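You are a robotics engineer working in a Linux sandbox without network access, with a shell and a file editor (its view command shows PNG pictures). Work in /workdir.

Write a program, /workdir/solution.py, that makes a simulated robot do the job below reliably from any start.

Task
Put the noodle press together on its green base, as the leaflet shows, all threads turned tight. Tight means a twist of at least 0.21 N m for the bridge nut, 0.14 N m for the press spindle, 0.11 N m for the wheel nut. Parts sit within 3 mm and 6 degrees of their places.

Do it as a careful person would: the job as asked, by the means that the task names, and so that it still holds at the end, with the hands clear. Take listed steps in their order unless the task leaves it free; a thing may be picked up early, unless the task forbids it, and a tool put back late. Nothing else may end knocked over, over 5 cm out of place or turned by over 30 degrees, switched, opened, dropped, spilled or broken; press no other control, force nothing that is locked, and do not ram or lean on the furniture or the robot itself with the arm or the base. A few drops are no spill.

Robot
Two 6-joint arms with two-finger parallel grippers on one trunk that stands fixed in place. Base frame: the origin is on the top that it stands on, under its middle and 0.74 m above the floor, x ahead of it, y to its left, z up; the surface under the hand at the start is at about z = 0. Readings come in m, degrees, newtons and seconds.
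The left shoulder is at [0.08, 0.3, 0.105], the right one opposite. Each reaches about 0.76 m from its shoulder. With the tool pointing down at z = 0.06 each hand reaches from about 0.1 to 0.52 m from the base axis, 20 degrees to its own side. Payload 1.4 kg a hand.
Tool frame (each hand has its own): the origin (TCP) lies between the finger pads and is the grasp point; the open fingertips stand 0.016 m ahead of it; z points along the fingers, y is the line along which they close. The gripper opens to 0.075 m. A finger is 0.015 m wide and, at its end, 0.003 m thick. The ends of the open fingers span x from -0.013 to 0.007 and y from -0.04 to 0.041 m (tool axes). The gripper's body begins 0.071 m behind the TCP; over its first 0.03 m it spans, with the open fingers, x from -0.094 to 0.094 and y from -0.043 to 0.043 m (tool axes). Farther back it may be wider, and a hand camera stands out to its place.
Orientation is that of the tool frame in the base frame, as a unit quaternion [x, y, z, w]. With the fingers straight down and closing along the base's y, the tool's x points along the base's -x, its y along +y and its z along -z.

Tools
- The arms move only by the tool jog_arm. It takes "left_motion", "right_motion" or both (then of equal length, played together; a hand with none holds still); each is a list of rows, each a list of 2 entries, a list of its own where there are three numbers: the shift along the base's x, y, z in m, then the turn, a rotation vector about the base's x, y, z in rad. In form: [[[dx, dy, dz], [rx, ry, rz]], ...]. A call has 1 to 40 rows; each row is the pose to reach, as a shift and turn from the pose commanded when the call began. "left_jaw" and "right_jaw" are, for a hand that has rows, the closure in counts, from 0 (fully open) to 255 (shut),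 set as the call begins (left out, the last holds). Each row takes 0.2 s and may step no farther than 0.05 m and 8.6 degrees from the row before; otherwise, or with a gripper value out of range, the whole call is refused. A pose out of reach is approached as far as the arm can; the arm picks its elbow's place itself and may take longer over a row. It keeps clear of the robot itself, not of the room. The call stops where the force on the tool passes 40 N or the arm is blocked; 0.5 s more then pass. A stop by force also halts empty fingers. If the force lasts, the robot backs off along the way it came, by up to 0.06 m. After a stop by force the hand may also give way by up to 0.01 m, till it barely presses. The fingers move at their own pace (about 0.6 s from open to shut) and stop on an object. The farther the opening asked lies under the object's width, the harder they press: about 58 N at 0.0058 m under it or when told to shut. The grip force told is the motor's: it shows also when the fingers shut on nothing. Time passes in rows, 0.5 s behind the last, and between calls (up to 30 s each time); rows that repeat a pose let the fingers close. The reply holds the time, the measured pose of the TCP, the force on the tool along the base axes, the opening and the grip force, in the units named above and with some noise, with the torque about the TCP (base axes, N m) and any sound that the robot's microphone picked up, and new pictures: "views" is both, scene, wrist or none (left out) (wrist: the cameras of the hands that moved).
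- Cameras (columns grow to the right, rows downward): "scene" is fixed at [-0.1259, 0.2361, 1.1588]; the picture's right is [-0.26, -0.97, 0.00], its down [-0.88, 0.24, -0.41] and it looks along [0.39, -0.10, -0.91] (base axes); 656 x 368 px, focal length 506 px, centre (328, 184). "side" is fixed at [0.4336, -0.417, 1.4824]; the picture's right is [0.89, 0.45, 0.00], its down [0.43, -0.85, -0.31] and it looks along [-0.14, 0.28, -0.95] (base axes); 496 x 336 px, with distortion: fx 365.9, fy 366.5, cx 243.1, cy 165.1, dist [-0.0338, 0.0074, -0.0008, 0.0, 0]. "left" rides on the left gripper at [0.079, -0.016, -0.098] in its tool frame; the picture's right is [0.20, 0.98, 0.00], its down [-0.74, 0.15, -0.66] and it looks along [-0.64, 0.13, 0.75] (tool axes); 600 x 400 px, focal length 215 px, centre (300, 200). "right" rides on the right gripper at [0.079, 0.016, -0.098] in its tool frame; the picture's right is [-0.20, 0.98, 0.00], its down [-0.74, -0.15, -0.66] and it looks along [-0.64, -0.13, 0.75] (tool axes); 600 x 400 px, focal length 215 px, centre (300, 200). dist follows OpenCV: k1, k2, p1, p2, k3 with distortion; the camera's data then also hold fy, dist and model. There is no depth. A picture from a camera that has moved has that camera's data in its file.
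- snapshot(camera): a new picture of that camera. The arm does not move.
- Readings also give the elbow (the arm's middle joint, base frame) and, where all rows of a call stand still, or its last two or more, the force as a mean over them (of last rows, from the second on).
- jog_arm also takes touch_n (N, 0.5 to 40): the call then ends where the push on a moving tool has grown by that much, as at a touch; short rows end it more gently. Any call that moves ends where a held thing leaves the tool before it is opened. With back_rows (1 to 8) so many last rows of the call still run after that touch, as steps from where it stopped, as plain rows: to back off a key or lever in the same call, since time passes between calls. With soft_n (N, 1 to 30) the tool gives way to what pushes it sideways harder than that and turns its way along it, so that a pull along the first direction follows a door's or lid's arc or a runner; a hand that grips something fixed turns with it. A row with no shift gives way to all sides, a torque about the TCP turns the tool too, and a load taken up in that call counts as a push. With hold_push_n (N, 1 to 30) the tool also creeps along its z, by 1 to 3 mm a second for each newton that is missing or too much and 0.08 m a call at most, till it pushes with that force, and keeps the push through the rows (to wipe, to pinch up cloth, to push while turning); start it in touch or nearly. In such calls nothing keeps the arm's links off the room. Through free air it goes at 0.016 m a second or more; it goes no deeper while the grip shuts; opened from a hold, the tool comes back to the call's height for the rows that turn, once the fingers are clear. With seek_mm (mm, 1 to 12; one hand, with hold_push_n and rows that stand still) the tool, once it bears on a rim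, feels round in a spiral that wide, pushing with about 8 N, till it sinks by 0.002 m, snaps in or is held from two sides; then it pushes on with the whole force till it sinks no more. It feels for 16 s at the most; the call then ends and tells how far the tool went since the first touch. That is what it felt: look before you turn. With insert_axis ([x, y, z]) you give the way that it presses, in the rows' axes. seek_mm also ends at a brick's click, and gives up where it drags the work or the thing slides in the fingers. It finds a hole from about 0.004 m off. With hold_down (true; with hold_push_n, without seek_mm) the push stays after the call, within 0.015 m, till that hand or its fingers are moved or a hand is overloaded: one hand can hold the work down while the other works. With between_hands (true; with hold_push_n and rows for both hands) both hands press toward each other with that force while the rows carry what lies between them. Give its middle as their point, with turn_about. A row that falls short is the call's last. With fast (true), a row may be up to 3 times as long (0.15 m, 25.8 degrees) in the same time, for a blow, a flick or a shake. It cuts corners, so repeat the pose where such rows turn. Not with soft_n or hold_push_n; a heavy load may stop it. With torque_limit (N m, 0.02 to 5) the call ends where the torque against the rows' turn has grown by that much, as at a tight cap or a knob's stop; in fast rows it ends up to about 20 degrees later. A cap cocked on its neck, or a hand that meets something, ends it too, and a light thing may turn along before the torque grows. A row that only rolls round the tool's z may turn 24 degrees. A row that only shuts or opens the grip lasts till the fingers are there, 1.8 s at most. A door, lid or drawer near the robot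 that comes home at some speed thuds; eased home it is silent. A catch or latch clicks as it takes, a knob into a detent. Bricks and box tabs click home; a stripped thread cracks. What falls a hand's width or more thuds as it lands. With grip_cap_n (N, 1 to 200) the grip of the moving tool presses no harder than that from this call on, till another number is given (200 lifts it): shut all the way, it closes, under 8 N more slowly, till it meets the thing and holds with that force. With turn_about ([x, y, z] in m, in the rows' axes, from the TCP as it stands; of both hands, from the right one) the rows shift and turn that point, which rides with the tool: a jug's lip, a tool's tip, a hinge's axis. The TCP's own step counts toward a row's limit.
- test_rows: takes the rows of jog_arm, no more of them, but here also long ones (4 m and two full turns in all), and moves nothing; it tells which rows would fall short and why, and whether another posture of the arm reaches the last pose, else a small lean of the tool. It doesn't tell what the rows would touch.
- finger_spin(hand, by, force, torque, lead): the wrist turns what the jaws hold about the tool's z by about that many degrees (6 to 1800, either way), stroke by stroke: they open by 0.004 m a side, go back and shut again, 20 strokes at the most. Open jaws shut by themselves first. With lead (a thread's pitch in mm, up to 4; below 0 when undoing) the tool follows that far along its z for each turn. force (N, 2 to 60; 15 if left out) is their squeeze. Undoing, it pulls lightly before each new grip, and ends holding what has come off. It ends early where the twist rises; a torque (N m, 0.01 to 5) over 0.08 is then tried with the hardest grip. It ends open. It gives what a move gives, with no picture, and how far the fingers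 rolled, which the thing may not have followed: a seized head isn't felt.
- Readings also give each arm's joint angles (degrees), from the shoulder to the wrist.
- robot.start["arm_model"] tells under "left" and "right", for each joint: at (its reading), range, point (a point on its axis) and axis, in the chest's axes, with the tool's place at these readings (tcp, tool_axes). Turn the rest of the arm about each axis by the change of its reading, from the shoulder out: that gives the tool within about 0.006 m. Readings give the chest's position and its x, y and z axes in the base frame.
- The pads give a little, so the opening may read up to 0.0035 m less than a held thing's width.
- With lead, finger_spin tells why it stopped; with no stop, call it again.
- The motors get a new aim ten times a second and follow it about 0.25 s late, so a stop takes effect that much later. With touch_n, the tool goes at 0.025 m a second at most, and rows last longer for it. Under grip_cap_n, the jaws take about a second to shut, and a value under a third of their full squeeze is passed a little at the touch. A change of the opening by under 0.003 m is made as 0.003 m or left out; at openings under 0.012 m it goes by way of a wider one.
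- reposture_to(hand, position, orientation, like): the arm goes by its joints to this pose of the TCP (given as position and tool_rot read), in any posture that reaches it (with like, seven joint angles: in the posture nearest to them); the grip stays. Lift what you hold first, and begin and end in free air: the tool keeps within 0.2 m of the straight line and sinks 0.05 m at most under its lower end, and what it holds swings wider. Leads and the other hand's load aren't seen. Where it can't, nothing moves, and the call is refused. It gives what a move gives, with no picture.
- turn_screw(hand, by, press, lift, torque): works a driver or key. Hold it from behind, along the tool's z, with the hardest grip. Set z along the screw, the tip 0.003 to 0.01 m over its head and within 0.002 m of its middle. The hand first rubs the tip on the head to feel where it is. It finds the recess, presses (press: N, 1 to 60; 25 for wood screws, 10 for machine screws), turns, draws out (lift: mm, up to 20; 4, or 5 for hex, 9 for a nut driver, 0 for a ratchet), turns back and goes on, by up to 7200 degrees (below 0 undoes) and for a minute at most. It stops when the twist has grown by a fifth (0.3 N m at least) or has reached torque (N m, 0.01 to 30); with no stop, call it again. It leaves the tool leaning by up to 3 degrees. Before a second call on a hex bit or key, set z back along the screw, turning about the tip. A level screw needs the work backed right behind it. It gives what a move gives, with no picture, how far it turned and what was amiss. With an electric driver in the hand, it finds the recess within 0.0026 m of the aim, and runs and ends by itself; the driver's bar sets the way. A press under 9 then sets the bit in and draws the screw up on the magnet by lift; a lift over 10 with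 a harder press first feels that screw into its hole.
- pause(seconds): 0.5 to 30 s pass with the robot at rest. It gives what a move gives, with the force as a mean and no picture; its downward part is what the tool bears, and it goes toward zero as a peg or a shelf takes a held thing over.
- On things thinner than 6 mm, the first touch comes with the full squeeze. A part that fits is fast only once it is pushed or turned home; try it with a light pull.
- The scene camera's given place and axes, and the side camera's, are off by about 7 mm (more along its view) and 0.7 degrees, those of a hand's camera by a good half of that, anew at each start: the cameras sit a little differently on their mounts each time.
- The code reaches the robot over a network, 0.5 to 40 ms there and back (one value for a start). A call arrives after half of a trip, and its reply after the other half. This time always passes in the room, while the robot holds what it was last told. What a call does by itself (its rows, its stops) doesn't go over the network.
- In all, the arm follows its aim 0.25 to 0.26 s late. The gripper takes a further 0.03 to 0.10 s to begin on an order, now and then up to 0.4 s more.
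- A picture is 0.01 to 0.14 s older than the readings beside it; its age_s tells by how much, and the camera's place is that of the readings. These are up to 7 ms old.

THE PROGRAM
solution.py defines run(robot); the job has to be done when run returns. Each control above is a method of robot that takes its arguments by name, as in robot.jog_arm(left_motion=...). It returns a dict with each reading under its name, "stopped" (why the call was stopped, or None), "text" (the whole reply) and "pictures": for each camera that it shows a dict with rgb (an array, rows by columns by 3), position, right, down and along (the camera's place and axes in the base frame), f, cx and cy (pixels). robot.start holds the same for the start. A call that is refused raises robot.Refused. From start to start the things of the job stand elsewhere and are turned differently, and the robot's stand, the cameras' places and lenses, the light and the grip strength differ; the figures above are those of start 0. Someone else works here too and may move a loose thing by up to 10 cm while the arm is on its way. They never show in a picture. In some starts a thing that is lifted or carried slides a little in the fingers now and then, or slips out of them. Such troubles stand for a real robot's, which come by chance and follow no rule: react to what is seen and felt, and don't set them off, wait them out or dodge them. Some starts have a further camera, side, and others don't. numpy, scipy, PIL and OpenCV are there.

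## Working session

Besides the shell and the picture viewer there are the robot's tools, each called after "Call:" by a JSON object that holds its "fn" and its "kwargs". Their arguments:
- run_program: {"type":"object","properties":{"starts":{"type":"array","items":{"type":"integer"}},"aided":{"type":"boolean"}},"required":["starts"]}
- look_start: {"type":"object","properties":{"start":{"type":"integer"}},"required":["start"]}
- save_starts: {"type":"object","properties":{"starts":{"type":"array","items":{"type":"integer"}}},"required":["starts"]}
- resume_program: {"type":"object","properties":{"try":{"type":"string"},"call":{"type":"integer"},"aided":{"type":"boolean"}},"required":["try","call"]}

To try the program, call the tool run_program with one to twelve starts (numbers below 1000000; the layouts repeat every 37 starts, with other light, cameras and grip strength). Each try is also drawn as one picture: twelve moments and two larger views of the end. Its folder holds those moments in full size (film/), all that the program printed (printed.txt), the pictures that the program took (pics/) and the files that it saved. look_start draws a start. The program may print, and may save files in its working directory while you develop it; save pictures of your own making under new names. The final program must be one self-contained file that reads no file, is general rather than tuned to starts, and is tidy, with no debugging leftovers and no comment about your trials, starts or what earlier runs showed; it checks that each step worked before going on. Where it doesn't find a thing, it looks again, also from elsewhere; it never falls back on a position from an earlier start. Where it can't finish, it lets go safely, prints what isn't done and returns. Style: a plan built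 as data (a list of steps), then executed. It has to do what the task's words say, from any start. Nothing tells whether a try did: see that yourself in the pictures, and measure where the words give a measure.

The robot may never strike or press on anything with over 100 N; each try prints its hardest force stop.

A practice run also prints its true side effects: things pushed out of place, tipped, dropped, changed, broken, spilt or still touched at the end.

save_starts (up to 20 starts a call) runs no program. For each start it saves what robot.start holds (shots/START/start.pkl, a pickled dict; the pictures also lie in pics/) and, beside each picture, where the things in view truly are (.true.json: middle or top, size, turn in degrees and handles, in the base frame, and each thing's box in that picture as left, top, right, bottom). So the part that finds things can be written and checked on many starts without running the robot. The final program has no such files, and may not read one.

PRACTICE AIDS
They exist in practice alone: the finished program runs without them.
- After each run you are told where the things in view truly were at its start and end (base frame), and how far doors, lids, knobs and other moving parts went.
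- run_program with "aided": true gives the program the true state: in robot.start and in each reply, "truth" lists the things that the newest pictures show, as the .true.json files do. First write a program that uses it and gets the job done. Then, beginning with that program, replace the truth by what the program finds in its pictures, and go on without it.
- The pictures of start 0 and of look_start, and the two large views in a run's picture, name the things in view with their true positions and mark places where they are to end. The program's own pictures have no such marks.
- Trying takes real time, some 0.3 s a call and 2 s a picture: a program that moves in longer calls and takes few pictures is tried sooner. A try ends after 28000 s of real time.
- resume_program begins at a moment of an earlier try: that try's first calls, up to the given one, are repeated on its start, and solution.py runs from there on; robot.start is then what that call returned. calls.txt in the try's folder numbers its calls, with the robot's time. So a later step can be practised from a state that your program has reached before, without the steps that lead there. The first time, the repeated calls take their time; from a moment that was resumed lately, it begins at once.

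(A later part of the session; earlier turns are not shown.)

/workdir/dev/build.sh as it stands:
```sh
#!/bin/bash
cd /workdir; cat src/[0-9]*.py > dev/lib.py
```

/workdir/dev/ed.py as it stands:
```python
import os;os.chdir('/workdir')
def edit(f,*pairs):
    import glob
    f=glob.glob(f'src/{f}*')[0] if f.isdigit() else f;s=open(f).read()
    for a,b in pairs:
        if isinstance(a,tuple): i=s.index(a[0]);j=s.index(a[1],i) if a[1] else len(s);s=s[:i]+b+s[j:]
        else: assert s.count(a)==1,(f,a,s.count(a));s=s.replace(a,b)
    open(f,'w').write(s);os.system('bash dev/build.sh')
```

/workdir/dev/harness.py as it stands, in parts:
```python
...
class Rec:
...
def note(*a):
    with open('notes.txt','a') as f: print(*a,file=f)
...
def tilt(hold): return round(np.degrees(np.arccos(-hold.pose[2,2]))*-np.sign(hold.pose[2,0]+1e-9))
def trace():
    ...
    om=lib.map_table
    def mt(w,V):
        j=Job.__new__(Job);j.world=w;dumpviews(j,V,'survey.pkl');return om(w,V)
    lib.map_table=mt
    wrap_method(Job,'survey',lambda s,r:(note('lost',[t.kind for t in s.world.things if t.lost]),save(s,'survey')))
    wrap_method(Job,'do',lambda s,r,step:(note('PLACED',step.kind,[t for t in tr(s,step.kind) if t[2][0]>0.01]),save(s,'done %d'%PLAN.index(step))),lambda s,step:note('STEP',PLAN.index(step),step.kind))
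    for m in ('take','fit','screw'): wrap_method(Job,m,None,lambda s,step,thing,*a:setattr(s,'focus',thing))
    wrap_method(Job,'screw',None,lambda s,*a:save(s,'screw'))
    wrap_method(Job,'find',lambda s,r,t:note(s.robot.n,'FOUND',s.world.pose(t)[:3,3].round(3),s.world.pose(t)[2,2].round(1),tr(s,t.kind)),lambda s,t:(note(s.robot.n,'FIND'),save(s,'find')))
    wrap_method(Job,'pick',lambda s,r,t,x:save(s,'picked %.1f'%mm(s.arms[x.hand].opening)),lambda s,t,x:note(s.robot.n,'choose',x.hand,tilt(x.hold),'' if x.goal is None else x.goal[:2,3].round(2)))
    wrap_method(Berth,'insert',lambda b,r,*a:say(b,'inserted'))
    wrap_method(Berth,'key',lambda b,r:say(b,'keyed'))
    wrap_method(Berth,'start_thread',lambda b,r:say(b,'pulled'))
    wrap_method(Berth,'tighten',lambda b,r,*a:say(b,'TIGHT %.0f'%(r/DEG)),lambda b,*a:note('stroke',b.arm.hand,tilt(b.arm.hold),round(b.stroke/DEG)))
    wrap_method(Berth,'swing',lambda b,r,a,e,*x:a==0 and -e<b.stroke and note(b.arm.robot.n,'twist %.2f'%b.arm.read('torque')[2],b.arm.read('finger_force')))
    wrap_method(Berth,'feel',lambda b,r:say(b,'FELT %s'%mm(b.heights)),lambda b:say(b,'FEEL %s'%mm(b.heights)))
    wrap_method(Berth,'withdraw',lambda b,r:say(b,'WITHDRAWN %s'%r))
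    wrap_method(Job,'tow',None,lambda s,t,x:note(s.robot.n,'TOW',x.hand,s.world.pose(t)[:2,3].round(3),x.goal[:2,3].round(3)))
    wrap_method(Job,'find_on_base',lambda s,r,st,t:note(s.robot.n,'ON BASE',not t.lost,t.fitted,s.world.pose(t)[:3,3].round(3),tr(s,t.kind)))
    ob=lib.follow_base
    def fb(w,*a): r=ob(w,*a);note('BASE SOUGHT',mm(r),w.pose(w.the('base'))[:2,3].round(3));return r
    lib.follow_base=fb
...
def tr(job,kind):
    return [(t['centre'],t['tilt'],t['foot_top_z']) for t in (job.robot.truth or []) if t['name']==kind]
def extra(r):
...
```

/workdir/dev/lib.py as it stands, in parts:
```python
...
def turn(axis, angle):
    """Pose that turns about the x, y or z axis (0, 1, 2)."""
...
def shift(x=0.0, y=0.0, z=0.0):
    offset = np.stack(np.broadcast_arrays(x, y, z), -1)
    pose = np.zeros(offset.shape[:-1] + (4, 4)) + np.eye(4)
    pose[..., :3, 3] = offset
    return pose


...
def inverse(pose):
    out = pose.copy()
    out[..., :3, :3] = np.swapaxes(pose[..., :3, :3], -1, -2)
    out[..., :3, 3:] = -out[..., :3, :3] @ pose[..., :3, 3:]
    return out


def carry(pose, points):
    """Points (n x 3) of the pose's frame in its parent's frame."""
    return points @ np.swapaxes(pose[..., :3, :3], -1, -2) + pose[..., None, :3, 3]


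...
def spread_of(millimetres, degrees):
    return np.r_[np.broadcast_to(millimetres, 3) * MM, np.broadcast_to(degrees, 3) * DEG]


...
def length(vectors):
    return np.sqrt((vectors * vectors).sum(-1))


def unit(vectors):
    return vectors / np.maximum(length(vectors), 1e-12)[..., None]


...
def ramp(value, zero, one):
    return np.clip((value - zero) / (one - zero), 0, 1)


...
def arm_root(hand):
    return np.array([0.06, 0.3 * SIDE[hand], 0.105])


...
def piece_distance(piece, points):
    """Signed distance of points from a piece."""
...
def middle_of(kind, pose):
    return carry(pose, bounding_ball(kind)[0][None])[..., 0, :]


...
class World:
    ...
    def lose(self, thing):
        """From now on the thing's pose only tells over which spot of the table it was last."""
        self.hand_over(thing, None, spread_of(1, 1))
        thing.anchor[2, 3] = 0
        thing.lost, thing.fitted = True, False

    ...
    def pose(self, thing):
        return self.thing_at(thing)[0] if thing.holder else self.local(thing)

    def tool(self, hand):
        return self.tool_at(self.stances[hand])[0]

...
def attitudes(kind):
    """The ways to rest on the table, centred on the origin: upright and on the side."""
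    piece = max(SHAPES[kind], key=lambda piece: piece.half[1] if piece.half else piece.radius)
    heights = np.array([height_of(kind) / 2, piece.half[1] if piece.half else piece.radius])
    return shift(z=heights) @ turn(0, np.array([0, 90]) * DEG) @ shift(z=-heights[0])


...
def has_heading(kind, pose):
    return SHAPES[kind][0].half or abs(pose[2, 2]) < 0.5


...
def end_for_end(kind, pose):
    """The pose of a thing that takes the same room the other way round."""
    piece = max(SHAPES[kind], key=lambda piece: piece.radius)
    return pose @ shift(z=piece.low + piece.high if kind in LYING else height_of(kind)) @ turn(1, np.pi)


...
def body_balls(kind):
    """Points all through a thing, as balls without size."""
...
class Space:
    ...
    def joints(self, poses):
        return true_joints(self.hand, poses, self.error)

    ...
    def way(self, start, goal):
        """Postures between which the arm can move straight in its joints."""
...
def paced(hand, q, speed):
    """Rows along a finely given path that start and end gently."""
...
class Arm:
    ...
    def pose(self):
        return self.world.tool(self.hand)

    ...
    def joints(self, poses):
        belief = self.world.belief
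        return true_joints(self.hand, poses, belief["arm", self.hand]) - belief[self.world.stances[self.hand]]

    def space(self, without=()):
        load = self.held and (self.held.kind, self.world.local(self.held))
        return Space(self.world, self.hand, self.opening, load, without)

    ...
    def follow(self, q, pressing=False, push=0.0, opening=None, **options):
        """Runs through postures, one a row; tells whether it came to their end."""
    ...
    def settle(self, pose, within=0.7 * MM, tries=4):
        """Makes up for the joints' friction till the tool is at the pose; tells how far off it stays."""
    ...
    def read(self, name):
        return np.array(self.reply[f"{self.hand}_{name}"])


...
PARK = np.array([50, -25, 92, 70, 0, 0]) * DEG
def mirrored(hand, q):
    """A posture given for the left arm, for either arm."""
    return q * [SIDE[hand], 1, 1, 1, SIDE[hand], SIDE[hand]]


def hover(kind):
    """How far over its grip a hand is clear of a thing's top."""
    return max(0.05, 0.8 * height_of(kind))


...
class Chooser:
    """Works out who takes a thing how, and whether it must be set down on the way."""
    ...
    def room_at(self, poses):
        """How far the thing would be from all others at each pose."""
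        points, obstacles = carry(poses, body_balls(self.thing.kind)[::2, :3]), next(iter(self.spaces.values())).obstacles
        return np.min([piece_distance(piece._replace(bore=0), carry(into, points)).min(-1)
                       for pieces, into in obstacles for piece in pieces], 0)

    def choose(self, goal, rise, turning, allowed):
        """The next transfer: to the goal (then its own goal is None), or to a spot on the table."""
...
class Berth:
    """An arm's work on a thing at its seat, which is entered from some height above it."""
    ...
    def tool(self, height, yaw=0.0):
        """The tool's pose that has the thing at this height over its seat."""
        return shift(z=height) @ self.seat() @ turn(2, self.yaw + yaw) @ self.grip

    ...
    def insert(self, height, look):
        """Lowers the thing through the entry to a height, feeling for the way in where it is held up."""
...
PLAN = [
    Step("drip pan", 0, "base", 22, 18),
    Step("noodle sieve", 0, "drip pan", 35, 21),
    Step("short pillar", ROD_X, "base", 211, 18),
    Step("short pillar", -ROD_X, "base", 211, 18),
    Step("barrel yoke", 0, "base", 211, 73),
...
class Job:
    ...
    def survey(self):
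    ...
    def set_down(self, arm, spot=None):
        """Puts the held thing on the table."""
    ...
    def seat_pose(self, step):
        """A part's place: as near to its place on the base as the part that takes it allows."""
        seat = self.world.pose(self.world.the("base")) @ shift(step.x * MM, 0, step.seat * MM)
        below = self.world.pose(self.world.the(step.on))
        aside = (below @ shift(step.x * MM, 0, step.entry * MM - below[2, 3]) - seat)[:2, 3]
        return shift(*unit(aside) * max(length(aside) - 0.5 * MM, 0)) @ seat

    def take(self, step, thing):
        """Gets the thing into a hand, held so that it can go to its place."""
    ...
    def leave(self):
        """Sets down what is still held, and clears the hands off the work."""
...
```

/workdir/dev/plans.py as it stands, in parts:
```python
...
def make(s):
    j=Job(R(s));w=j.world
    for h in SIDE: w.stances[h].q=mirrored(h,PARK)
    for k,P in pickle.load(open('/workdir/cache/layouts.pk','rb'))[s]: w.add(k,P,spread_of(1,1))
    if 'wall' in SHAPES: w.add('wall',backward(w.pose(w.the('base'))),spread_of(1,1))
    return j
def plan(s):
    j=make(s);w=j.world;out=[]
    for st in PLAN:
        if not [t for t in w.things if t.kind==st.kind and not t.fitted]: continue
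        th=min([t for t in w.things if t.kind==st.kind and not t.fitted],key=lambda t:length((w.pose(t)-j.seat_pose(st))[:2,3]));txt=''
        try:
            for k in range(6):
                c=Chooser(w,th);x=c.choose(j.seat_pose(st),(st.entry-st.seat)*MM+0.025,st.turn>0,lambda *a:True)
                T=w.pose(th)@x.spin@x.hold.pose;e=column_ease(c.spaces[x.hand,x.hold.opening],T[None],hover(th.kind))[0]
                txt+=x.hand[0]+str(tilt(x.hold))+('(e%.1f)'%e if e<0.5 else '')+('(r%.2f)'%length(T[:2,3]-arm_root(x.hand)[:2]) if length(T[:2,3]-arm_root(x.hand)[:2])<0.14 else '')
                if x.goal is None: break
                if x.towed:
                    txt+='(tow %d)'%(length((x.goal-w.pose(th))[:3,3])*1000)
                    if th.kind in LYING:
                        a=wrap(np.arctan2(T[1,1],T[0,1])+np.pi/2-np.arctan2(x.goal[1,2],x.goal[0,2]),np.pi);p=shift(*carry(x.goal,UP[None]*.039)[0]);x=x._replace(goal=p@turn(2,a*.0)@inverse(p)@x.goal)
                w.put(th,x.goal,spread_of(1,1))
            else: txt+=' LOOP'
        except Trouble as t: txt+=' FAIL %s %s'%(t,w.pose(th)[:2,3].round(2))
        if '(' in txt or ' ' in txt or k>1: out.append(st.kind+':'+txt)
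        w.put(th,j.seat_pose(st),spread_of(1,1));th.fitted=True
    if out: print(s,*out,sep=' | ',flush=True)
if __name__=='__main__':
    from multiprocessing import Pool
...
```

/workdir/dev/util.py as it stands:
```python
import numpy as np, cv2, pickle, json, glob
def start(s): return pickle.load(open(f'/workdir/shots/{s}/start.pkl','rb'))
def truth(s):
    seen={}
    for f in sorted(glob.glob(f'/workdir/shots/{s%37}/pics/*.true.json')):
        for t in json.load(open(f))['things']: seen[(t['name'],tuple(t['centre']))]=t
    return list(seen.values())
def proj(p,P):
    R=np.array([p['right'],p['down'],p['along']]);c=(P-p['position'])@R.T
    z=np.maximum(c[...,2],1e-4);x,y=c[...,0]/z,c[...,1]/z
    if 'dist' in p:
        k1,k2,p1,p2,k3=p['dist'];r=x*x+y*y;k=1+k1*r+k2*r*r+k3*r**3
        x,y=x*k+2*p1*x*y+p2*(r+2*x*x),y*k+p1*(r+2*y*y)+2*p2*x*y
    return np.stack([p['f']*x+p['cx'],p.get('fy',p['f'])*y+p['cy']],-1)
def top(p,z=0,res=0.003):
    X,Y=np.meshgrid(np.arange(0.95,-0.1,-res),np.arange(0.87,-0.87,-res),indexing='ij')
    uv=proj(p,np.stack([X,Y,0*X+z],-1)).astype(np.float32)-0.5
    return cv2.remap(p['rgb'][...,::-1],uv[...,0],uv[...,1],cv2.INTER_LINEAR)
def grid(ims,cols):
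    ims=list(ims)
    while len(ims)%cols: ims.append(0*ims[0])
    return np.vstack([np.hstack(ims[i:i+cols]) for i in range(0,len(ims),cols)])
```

```bash
cd /workdir/dev; grep -n -A3 "^def unit\|^def ramp" ../src/*.py | head -12; python - <<'E'
from ed import edit
edit('40',
('''    end, angles = (eye[2] > top / 2) * top * UP, np.arange(24) * 15 * DEG
''','''    sees_top, angles = eye[2] > top / 2, np.arange(24) * 15 * DEG
    end = sees_top * top * UP
'''),
('''    return ramp(abs(unit(eye - end)[2]), 0.35, 0.8) * np.clip(np.log(contrast / 0.12), -1, 1) / length(eye - end) ** 2
''','''    weight = ramp(abs(unit(eye - end)[2]), 0.35, 0.8) / length(eye - end) ** 2
    return np.clip(np.log(contrast / 0.12), -1, 1) * (weight if sees_top == on_top else -weight)
'''))
edit('70',('pose[:3, 0] if has_heading(kind, pose) else None)','np.cross(UP, pose[:3, 2]))'),
('''            if arm.read("force")[2] > -10:
                arm.settle(lift @ taken_at, 0.012, 2)
''','''            if arm.read("force")[2] > -8 or (arm.pose - lift @ taken_at)[2, 3] > -0.025:
                arm.settle(lift @ taken_at, 0.012, 1)
'''),
('Berth(arm, arm.held, spot.copy, 0.0, False)','Berth(arm, arm.held, spot.copy, hover(arm.held.kind) - 0.022, False)'))
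edit('50',('if length(miss[:3] * [1, 1, 0.6]) < within and length(miss[3:]) < 0.7 * DEG:','if length(miss[:3] * [1, 1, 0.6]) < within and length(miss[3:]) < max(0.7 * DEG, 5 * within):'))
E
cat > fallen.py <<'E'
# offline: random fallen poses, in the real order; how often is there a plan?
from plans import *
def trial(seed):
    rnd=np.random.default_rng(seed);s=seed%37;j=make(s);w=j.world;i=rnd.choice([2,3,6,7,8,9,10,12,13,16,14]);txt=''
    for k,st in enumerate(PLAN[:i+1]):
        c=[t for t in w.things if t.kind==st.kind and not t.fitted]
        if not c: 
            if k==i: return
            continue
        th=min(c,key=lambda t:length((w.pose(t)-j.seat_pose(st))[:2,3]))
        if k<i: w.put(th,j.seat_pose(st),spread_of(1,1));th.fitted=True
    c=Chooser(w,th);m=middle_of(th.kind,w.pose(th))
    while True:
        P=shift(*(m[:2]+rnd.normal(size=2)*.06))@turn(2,rnd.uniform(0,7))@(attitudes(th.kind)[1] if 'nut' not in th.kind or rnd.random()<.5 else end_for_end(th.kind,np.eye(4)))
        if c.room_at(P)>0.001: break
    w.put(th,P,spread_of(1,1));r0=c.room_at(P);t0=time.time()
    try:
        for k in range(8):
            c=Chooser(w,th);x=c.choose(j.seat_pose(st),(st.entry-st.seat)*MM+0.025,st.turn>0,lambda *a:True)
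            txt+=' '+x.hand[0]+(str(tilt(x.hold)) if abs(x.hold.pose[2,1])<.9 else 'E')
            if x.goal is None: break
            if x.towed:
                txt+='(tow %d)'%(length((x.goal-w.pose(th))[:3,3])*1000)
            w.put(getattr(x,'thing',None) or th,x.goal,spread_of(1,1))
        else: txt+=' LOOP'
    except Trouble as t: txt+=' FAIL %s'%t
    m=middle_of(th.kind,P);near=min([t for t in w.things if t is not th],key=lambda t:min(piece_distance(p,carry(inverse(w.pose(t))@P,body_balls(th.kind)[:,:3])).min() for p in SHAPES[t.kind]))
    return '%d %s%s r%.2f room %.0f(%s) %.0fs:%s'%(seed,th.kind,' UD' if P[2,2]<-.5 else '',min(length((m-arm_root(h))[:2]) for h in SIDE),r0*1000,near.kind,time.time()-t0,txt)
if __name__=='__main__':
    from multiprocessing import Pool
    with Pool(2) as p:
        R=[r for r in p.map(trial,eval(sys.argv[1]),1) if r];B=[r for r in R if 'FAIL' in r or 'LOOP' in r]
        print(*(R if len(sys.argv)>2 else B),'%d of %d bad'%(len(B),len(R)),sep='\n')
E
export OMP_NUM_THREADS=1; time python fallen.py 'range(30)' all
```

```text
../src/10_geom.py:66:def unit(vectors):
../src/10_geom.py-67-    return vectors / np.maximum(length(vectors), 1e-12)[..., None]
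../src/10_geom.py-68-
../src/10_geom.py-69-
--
../src/10_geom.py:78:def ramp(value, zero, one):
../src/10_geom.py-79-    return np.clip((value - zero) / (one - zero), 0, 1)
../src/10_geom.py-80-
../src/10_geom.py-81-
1 tall pillar r0.46 room 43(leaflet) 4s: r-118 r48 r45
2 wheel nut UD r0.34 room 85(wooden block) 2s: r-132 r48 l42
3 bridge nut r0.22 room 107(foot plate) 3s: r90 r48 l42
4 bridge nut UD r0.37 room 2(base) 1s: FAIL neither hand can take it
5 bridge nut r0.36 room 117(base) 3s: r90 r48 l42
6 thrust pad r0.51 room 161(press spindle) 1s: r48 r30
7 press spindle r0.27 room 85(wheel nut) 0s: r75
8 bridge nut UD r0.47 room 44(base) 2s: r-132 r48 l46
9 thrust pad r0.15 room 64(bridge nut) 4s: rE r48 l30
10 bridge nut UD r0.29 room 141(wheel nut) 2s: r-132 r48 r42
11 short pillar r0.26 room 11(bridge nut) 5s: r90 r48 r58
12 tall pillar r0.48 room 25(leaflet) 4s: l124 r48 l45
13 wheel nut r0.33 room 110(base) 3s: r124 l48 r42
14 short pillar r0.45 room 134(wooden block) 5s: r90 r48 l58
15 press spindle r0.59 room 83(wheel nut) 3s: r127(tow 119) r120 l65
16 tall pillar r0.42 room 50(bridge nut) 2s: r48 r45
17 bridge nut r0.30 room 79(wheel nut) 5s: r124 l48 l42
18 wheel nut UD r0.48 room 73(leaflet) 2s: r-132 r48 r42
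19 tall pillar r0.35 room 40(bridge nut) 2s: r48 r45
20 wheel nut r0.24 room 124(wooden block) 1s: r48 l42
21 wooden plunger r0.40 room 165(wooden block) 4s: r90 r48 l35
22 bridge nut r0.27 room 137(wheel nut) 1s: r-42 r42
23 short pillar r0.49 room 78(wooden block) 4s: rE r48 l58
24 thrust pad r0.38 room 79(bridge nut) 1s: r-42 l30
25 tall pillar r0.44 room 10(leaflet) 4s: r124 l48 l45
26 wheel nut UD r0.31 room 64(base) 3s: l-132 l48 l42
27 short pillar r0.37 room 64(base) 4s: l90 l48 l58
28 bridge nut r0.46 room 11(leaflet) 3s: rE r48 l42
29 press spindle r0.43 room 61(wooden block) 3s: r105 r65
1 of 29 bad
real	0m41.964s
user	1m14.988s
sys	0m4.970s
```

```bash
cd /workdir/dev; export OMP_NUM_THREADS=1; time python fallen.py 'range(30,230)'; cat > exp.py <<'E'
from harness import *
@guarded
def whole(robot):
    trace();lib.run(Rec(robot));note('END')
class Seat: pass
def drop(job,thing,rnd,to):
    arm=job.arms[thing.holder];w=job.world
    q1=mirrored(arm.hand,PARK);way=arm.space().way(arm.aim,arm.joints(Berth(arm,thing,to.copy,.03,False).tool(0.2)))
    q=np.vstack([paced(arm.hand,np.linspace(a,b,40),0.8) for a,b in zip(way,way[1:])]);k=min(rnd.integers(0,6),len(q)-3)
    if k>0: arm.follow(q[:k])
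    arm.held=None;at=w.pose(thing)[:3,3];arm.follow(q[k:k+3],opening=min(arm.opening+0.006,.075));w.lose(thing);note(job.robot.n,'DROPPED from',at.round(2))
def drops(table):
  @guarded
  def run(robot):
    trace();job=Job(Rec(robot));job.survey();s=int(os.getcwd().split('start')[-1]);w=job.world;rnd=np.random.default_rng(s)
    for i in table(s):
        step=PLAN[i]._replace(on='base');note('STEP',i,step.kind)
        C=[t for t in w.things if t.kind==step.kind];thing=C[rnd.integers(len(C))];job.wanted=thing;job.ruled_out=[];job.failed_grips=[];dropped=False
        for k in range(5):
            try:
                if not thing.holder: job.take(step,thing)
                if not dropped: dropped=True;drop(job,thing,rnd,job.seat_pose(step));job.take(step,thing)
                note('TAKEN');job.set_down(job.arms[thing.holder]);note('RESULT',tr(job,step.kind));break
            except job.mishaps as t: note('TROUBLE',t)
        job.leave()
    note('END')
  return run
E
python - <<'E'
from ed import edit
edit('dev/harness.py',("    ob=lib.follow_base\n","""    omv=lib.mark_vote
    def mv(*a): r=omv(*a);note('vote %.1f'%r);return r
    lib.mark_vote=mv
    ob=lib.follow_base
"""),("s.world.pose(t)[:3,3].round(3),s.world.pose(t)[2,2].round(1),tr(s,t.kind)),lambda s,t:(note","middle_of(t.kind,s.world.pose(t)).round(3),s.world.pose(t)[:3,2].round(2),tr(s,t.kind)),lambda s,t:(note"),
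("return [(t['centre'],t['tilt'],t['foot_top_z'])","return [(t['centre'],t['tilt'],t['foot_top_z'],t['yaw'])"))
E
cd ..; cat > solution.py <<'E'
import sys; sys.path.insert(0,'/workdir/dev')
from exp import *
run=drops(lambda s:np.roll([6,7,12,2,16,8,9,5],s))
E
```

```text
59 bridge nut r0.37 room 14(wooden block) 1s: FAIL neither hand can take it
73 wheel nut r0.47 room 11(wooden block) 1s: FAIL neither hand can take it
119 thrust pad r0.63 room 22(bridge nut) 0s: FAIL neither hand can take it
134 bridge nut r0.60 room 13(leaflet) 0s: FAIL neither hand can take it
137 tall pillar r0.41 room 7(base) 1s: FAIL neither hand can take it
143 press spindle r0.52 room 10(wooden block) 3s: r-65(tow 0) r-65(tow 0) r-65(tow 0) r-65(tow 0) r-65(tow 0) r-65(tow 0) r-65(tow 0) r-65(tow 0) LOOP
177 bridge nut UD r0.01 room 2(foot plate) 0s: FAIL neither hand can take it
180 dough barrel r0.64 room 145(press spindle) 2s: FAIL neither hand can take it
200 short pillar r0.34 room 6(tall pillar) 1s: FAIL neither hand can take it
9 of 200 bad
real	3m47.864s
user	7m11.462s
sys	0m16.817s
```

Call:
{"fn": "run_program", "kwargs": {"starts": [6,7,8,9], "aided": true}}

```text
start 6: the program ran to its end; ended at 1548 s after 789 calls; force stops 0; side effects: none; picture: runs/026_start6/film.png
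truly, at the start (base frame, m): drip pan middle [0.124, 0.109, 0.009], turned -103.0 degrees; noodle sieve middle [0.287, 0.17, 0.013], turned 137.0 degrees; barrel yoke middle [0.463, 0.268, 0.008], turned 96.0 degrees; noodle die middle [0.238, -0.053, 0.007], turned 14.0 degrees; dough barrel middle [0.258, -0.368, 0.03], turned 145.0 degrees; wooden plunger middle [0.219, -0.214, 0.04], turned 0.0 degrees; thrust pad middle [0.294, -0.525, 0.009], turned -170.0 degrees; press bridge middle [0.613, 0.295, 0.012], turned -129.0 degrees; short pillar middle [0.53, -0.02, 0.028], turned -154.0 degrees; tall pillar middle [0.468, -0.218, 0.05], turned -84.0 degrees; short pillar middle [0.172, -0.111, 0.028], turned 82.0 degrees; tall pillar middle [0.405, -0.303, 0.05], turned -126.0 degrees; hand wheel middle [0.292, 0.506, 0.006], turned 169.0 degrees; bridge nut middle [0.344, -0.462, 0.01], turned -144.0 degrees; bridge nut middle [0.35, -0.266, 0.01], turned 103.0 degrees; press spindle middle [0.467, -0.508, 0.013], turned -170.0 degrees
truly, at the end (base frame, m): drip pan middle [0.124, 0.109, 0.009], turned -103.0 degrees; noodle sieve middle [0.287, 0.17, 0.013], turned 137.0 degrees; barrel yoke middle [0.463, 0.268, 0.008], turned 96.0 degrees; noodle die middle [0.221, -0.074, 0.007], turned 56.0 degrees; dough barrel middle [0.38, 0.118, 0.03], turned -168.0 degrees; wooden plunger middle [0.208, 0.167, 0.02], turned 167.0 degrees; thrust pad middle [0.181, 0.003, 0.009], turned 16.0 degrees; press bridge middle [0.613, 0.295, 0.012], turned -129.0 degrees; short pillar middle [0.53, -0.02, 0.028], turned -154.0 degrees; tall pillar middle [0.468, -0.218, 0.05], turned -84.0 degrees; short pillar middle [0.263, 0.076, 0.028], turned 93.0 degrees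; tall pillar middle [0.141, -0.038, 0.05], turned -41.0 degrees; hand wheel middle [0.292, 0.506, 0.006], turned 169.0 degrees; bridge nut middle [0.344, -0.462, 0.01], turned -144.0 degrees; bridge nut middle [0.222, 0.037, 0.01], turned -111.0 degrees; press spindle middle [0.467, -0.508, 0.013], turned -170.0 degrees

start 7: the program ran to its end; ended at 2518 s after 1409 calls; force stops 0; side effects: np top on the floor; picture: runs/026_start7/film.png
truly, at the start (base frame, m): drip pan middle [0.22, 0.437, 0.009], turned 101.0 degrees; noodle sieve middle [0.152, 0.594, 0.013], turned 126.0 degrees; barrel yoke middle [0.441, 0.496, 0.008], turned -91.0 degrees; noodle die middle [0.076, 0.137, 0.007], turned 163.0 degrees; dough barrel middle [0.206, 0.307, 0.03], turned -74.0 degrees; wooden plunger middle [0.205, 0.158, 0.04], turned 16.0 degrees; thrust pad middle [0.627, -0.18, 0.009], turned 1.0 degrees; press bridge middle [0.542, 0.467, 0.012], turned 87.0 degrees; short pillar middle [0.315, 0.103, 0.028], turned -79.0 degrees; tall pillar middle [0.479, 0.052, 0.05], turned -103.0 degrees; short pillar middle [0.543, 0.144, 0.028], turned 36.0 degrees; tall pillar middle [0.343, 0.023, 0.05], turned -125.0 degrees; hand wheel middle [0.354, 0.685, 0.006], turned -117.0 degrees; bridge nut middle [0.354, -0.066, 0.01], turned 177.0 degrees; bridge nut middle [0.285, 0.002, 0.01], turned 140.0 degrees; press spindle middle [0.265, -0.118, 0.013], turned -112.0 degrees
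truly, at the end (base frame, m): drip pan middle [0.22, 0.437, 0.009], turned 101.0 degrees; noodle sieve middle [0.152, 0.594, 0.013], turned 126.0 degrees; barrel yoke middle [0.441, 0.496, 0.008], turned -91.0 degrees; noodle die middle [0.178, 0.078, 0.007], turned 157.0 degrees; dough barrel middle [0.131, 0.316, 0.025], turned -90.0 degrees; wooden plunger middle [0.213, -0.006, 0.04], turned 35.0 degrees; thrust pad middle [0.221, -0.201, 0.01], turned 61.0 degrees; press bridge middle [0.542, 0.467, 0.012], turned 87.0 degrees; short pillar middle [0.22, -0.282, 0.011], turned -150.0 degrees; tall pillar middle [0.379, -0.043, 0.05], turned -135.0 degrees; short pillar middle [0.543, 0.144, 0.028], turned 36.0 degrees; tall pillar middle [0.343, 0.023, 0.05], turned -125.0 degrees; hand wheel middle [0.354, 0.685, 0.006], turned -117.0 degrees; bridge nut middle [0.301, 0.001, 0.01], turned -142.0 degrees; bridge nut middle [0.26, 0.076, 0.01], turned -146.0 degrees; press spindle middle [0.269, -0.118, 0.013], turned -18.0 degrees

start 8: the program ran to its end; ended at 2312 s after 1318 calls; force stops 0; side effects: none; picture: runs/026_start8/film.png
truly, at the start (base frame, m): drip pan middle [0.206, 0.36, 0.009], turned 120.0 degrees; noodle sieve middle [0.186, 0.521, 0.013], turned -39.0 degrees; barrel yoke middle [0.354, 0.405, 0.008], turned -98.0 degrees; noodle die middle [0.364, -0.058, 0.007], turned -83.0 degrees; dough barrel middle [0.321, -0.382, 0.03], turned -176.0 degrees; wooden plunger middle [0.277, -0.055, 0.04], turned 100.0 degrees; thrust pad middle [0.55, -0.041, 0.009], turned -14.0 degrees; press bridge middle [0.513, 0.302, 0.012], turned -90.0 degrees; short pillar middle [0.259, -0.238, 0.028], turned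 8.0 degrees; tall pillar middle [0.471, 0.045, 0.05], turned -93.0 degrees; short pillar middle [0.437, -0.325, 0.028], turned -119.0 degrees; tall pillar middle [0.505, -0.014, 0.05], turned -81.0 degrees; hand wheel middle [0.354, 0.579, 0.006], turned 169.0 degrees; bridge nut middle [0.516, 0.064, 0.01], turned 105.0 degrees; bridge nut middle [0.623, -0.123, 0.01], turned 163.0 degrees; press spindle middle [0.429, -0.237, 0.013], turned 4.0 degrees
truly, at the end (base frame, m):

start 9: the program ran to its end; ended at 2123 s after 1199 calls; force stops 0; side effects: none; picture: runs/026_start9/film.png
truly, at the start (base frame, m): drip pan middle [0.205, 0.116, 0.009], turned 153.0 degrees; noodle sieve middle [0.222, 0.314, 0.013], turned -69.0 degrees; barrel yoke middle [0.374, 0.292, 0.008], turned 94.0 degrees; noodle die middle [0.607, -0.348, 0.007], turned -127.0 degrees; dough barrel middle [0.238, -0.413, 0.03], turned 127.0 degrees; wooden plunger middle [0.345, -0.157, 0.04], turned 156.0 degrees; thrust pad middle [0.194, -0.184, 0.009], turned 30.0 degrees; press bridge middle [0.498, 0.379, 0.012], turned -97.0 degrees; short pillar middle [0.484, 0.016, 0.028], turned 180.0 degrees; tall pillar middle [0.466, -0.182, 0.05], turned -88.0 degrees; short pillar middle [0.167, -0.046, 0.028], turned -61.0 degrees; tall pillar middle [0.516, -0.207, 0.05], turned -84.0 degrees; hand wheel middle [0.337, 0.51, 0.006], turned -111.0 degrees; bridge nut middle [0.577, -0.177, 0.01], turned 55.0 degrees; bridge nut middle [0.242, -0.2, 0.01], turned 152.0 degrees; press spindle middle [0.318, -0.254, 0.013], turned 151.0 degrees
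truly, at the end (base frame, m): drip pan middle [0.205, 0.116, 0.009], turned 153.0 degrees; noodle sieve middle [0.222, 0.314, 0.013], turned -69.0 degrees; barrel yoke middle [0.374, 0.292, 0.008], turned 94.0 degrees; noodle die middle [0.222, 0.002, 0.007], turned -60.0 degrees; dough barrel middle [0.22, -0.121, 0.03], turned 10.0 degrees; wooden plunger middle [0.301, 0.159, 0.04], turned -25.0 degrees; thrust pad middle [0.501, 0.001, 0.009], turned -45.0 degrees; press bridge middle [0.498, 0.379, 0.012], turned -97.0 degrees; short pillar middle [0.219, 0.437, 0.011], turned 29.0 degrees; tall pillar middle [0.466, -0.182, 0.05], turned -88.0 degrees; short pillar middle [0.167, -0.046, 0.028], turned -61.0 degrees; tall pillar middle [0.382, -0.2, 0.05], turned -132.0 degrees; hand wheel middle [0.337, 0.51, 0.006], turned -111.0 degrees; bridge nut middle [0.341, -0.16, 0.01], turned 141.0 degrees; bridge nut middle [0.242, -0.2, 0.01], turned 152.0 degrees; press spindle middle [0.318, -0.254, 0.013], turned 151.0 degrees
```

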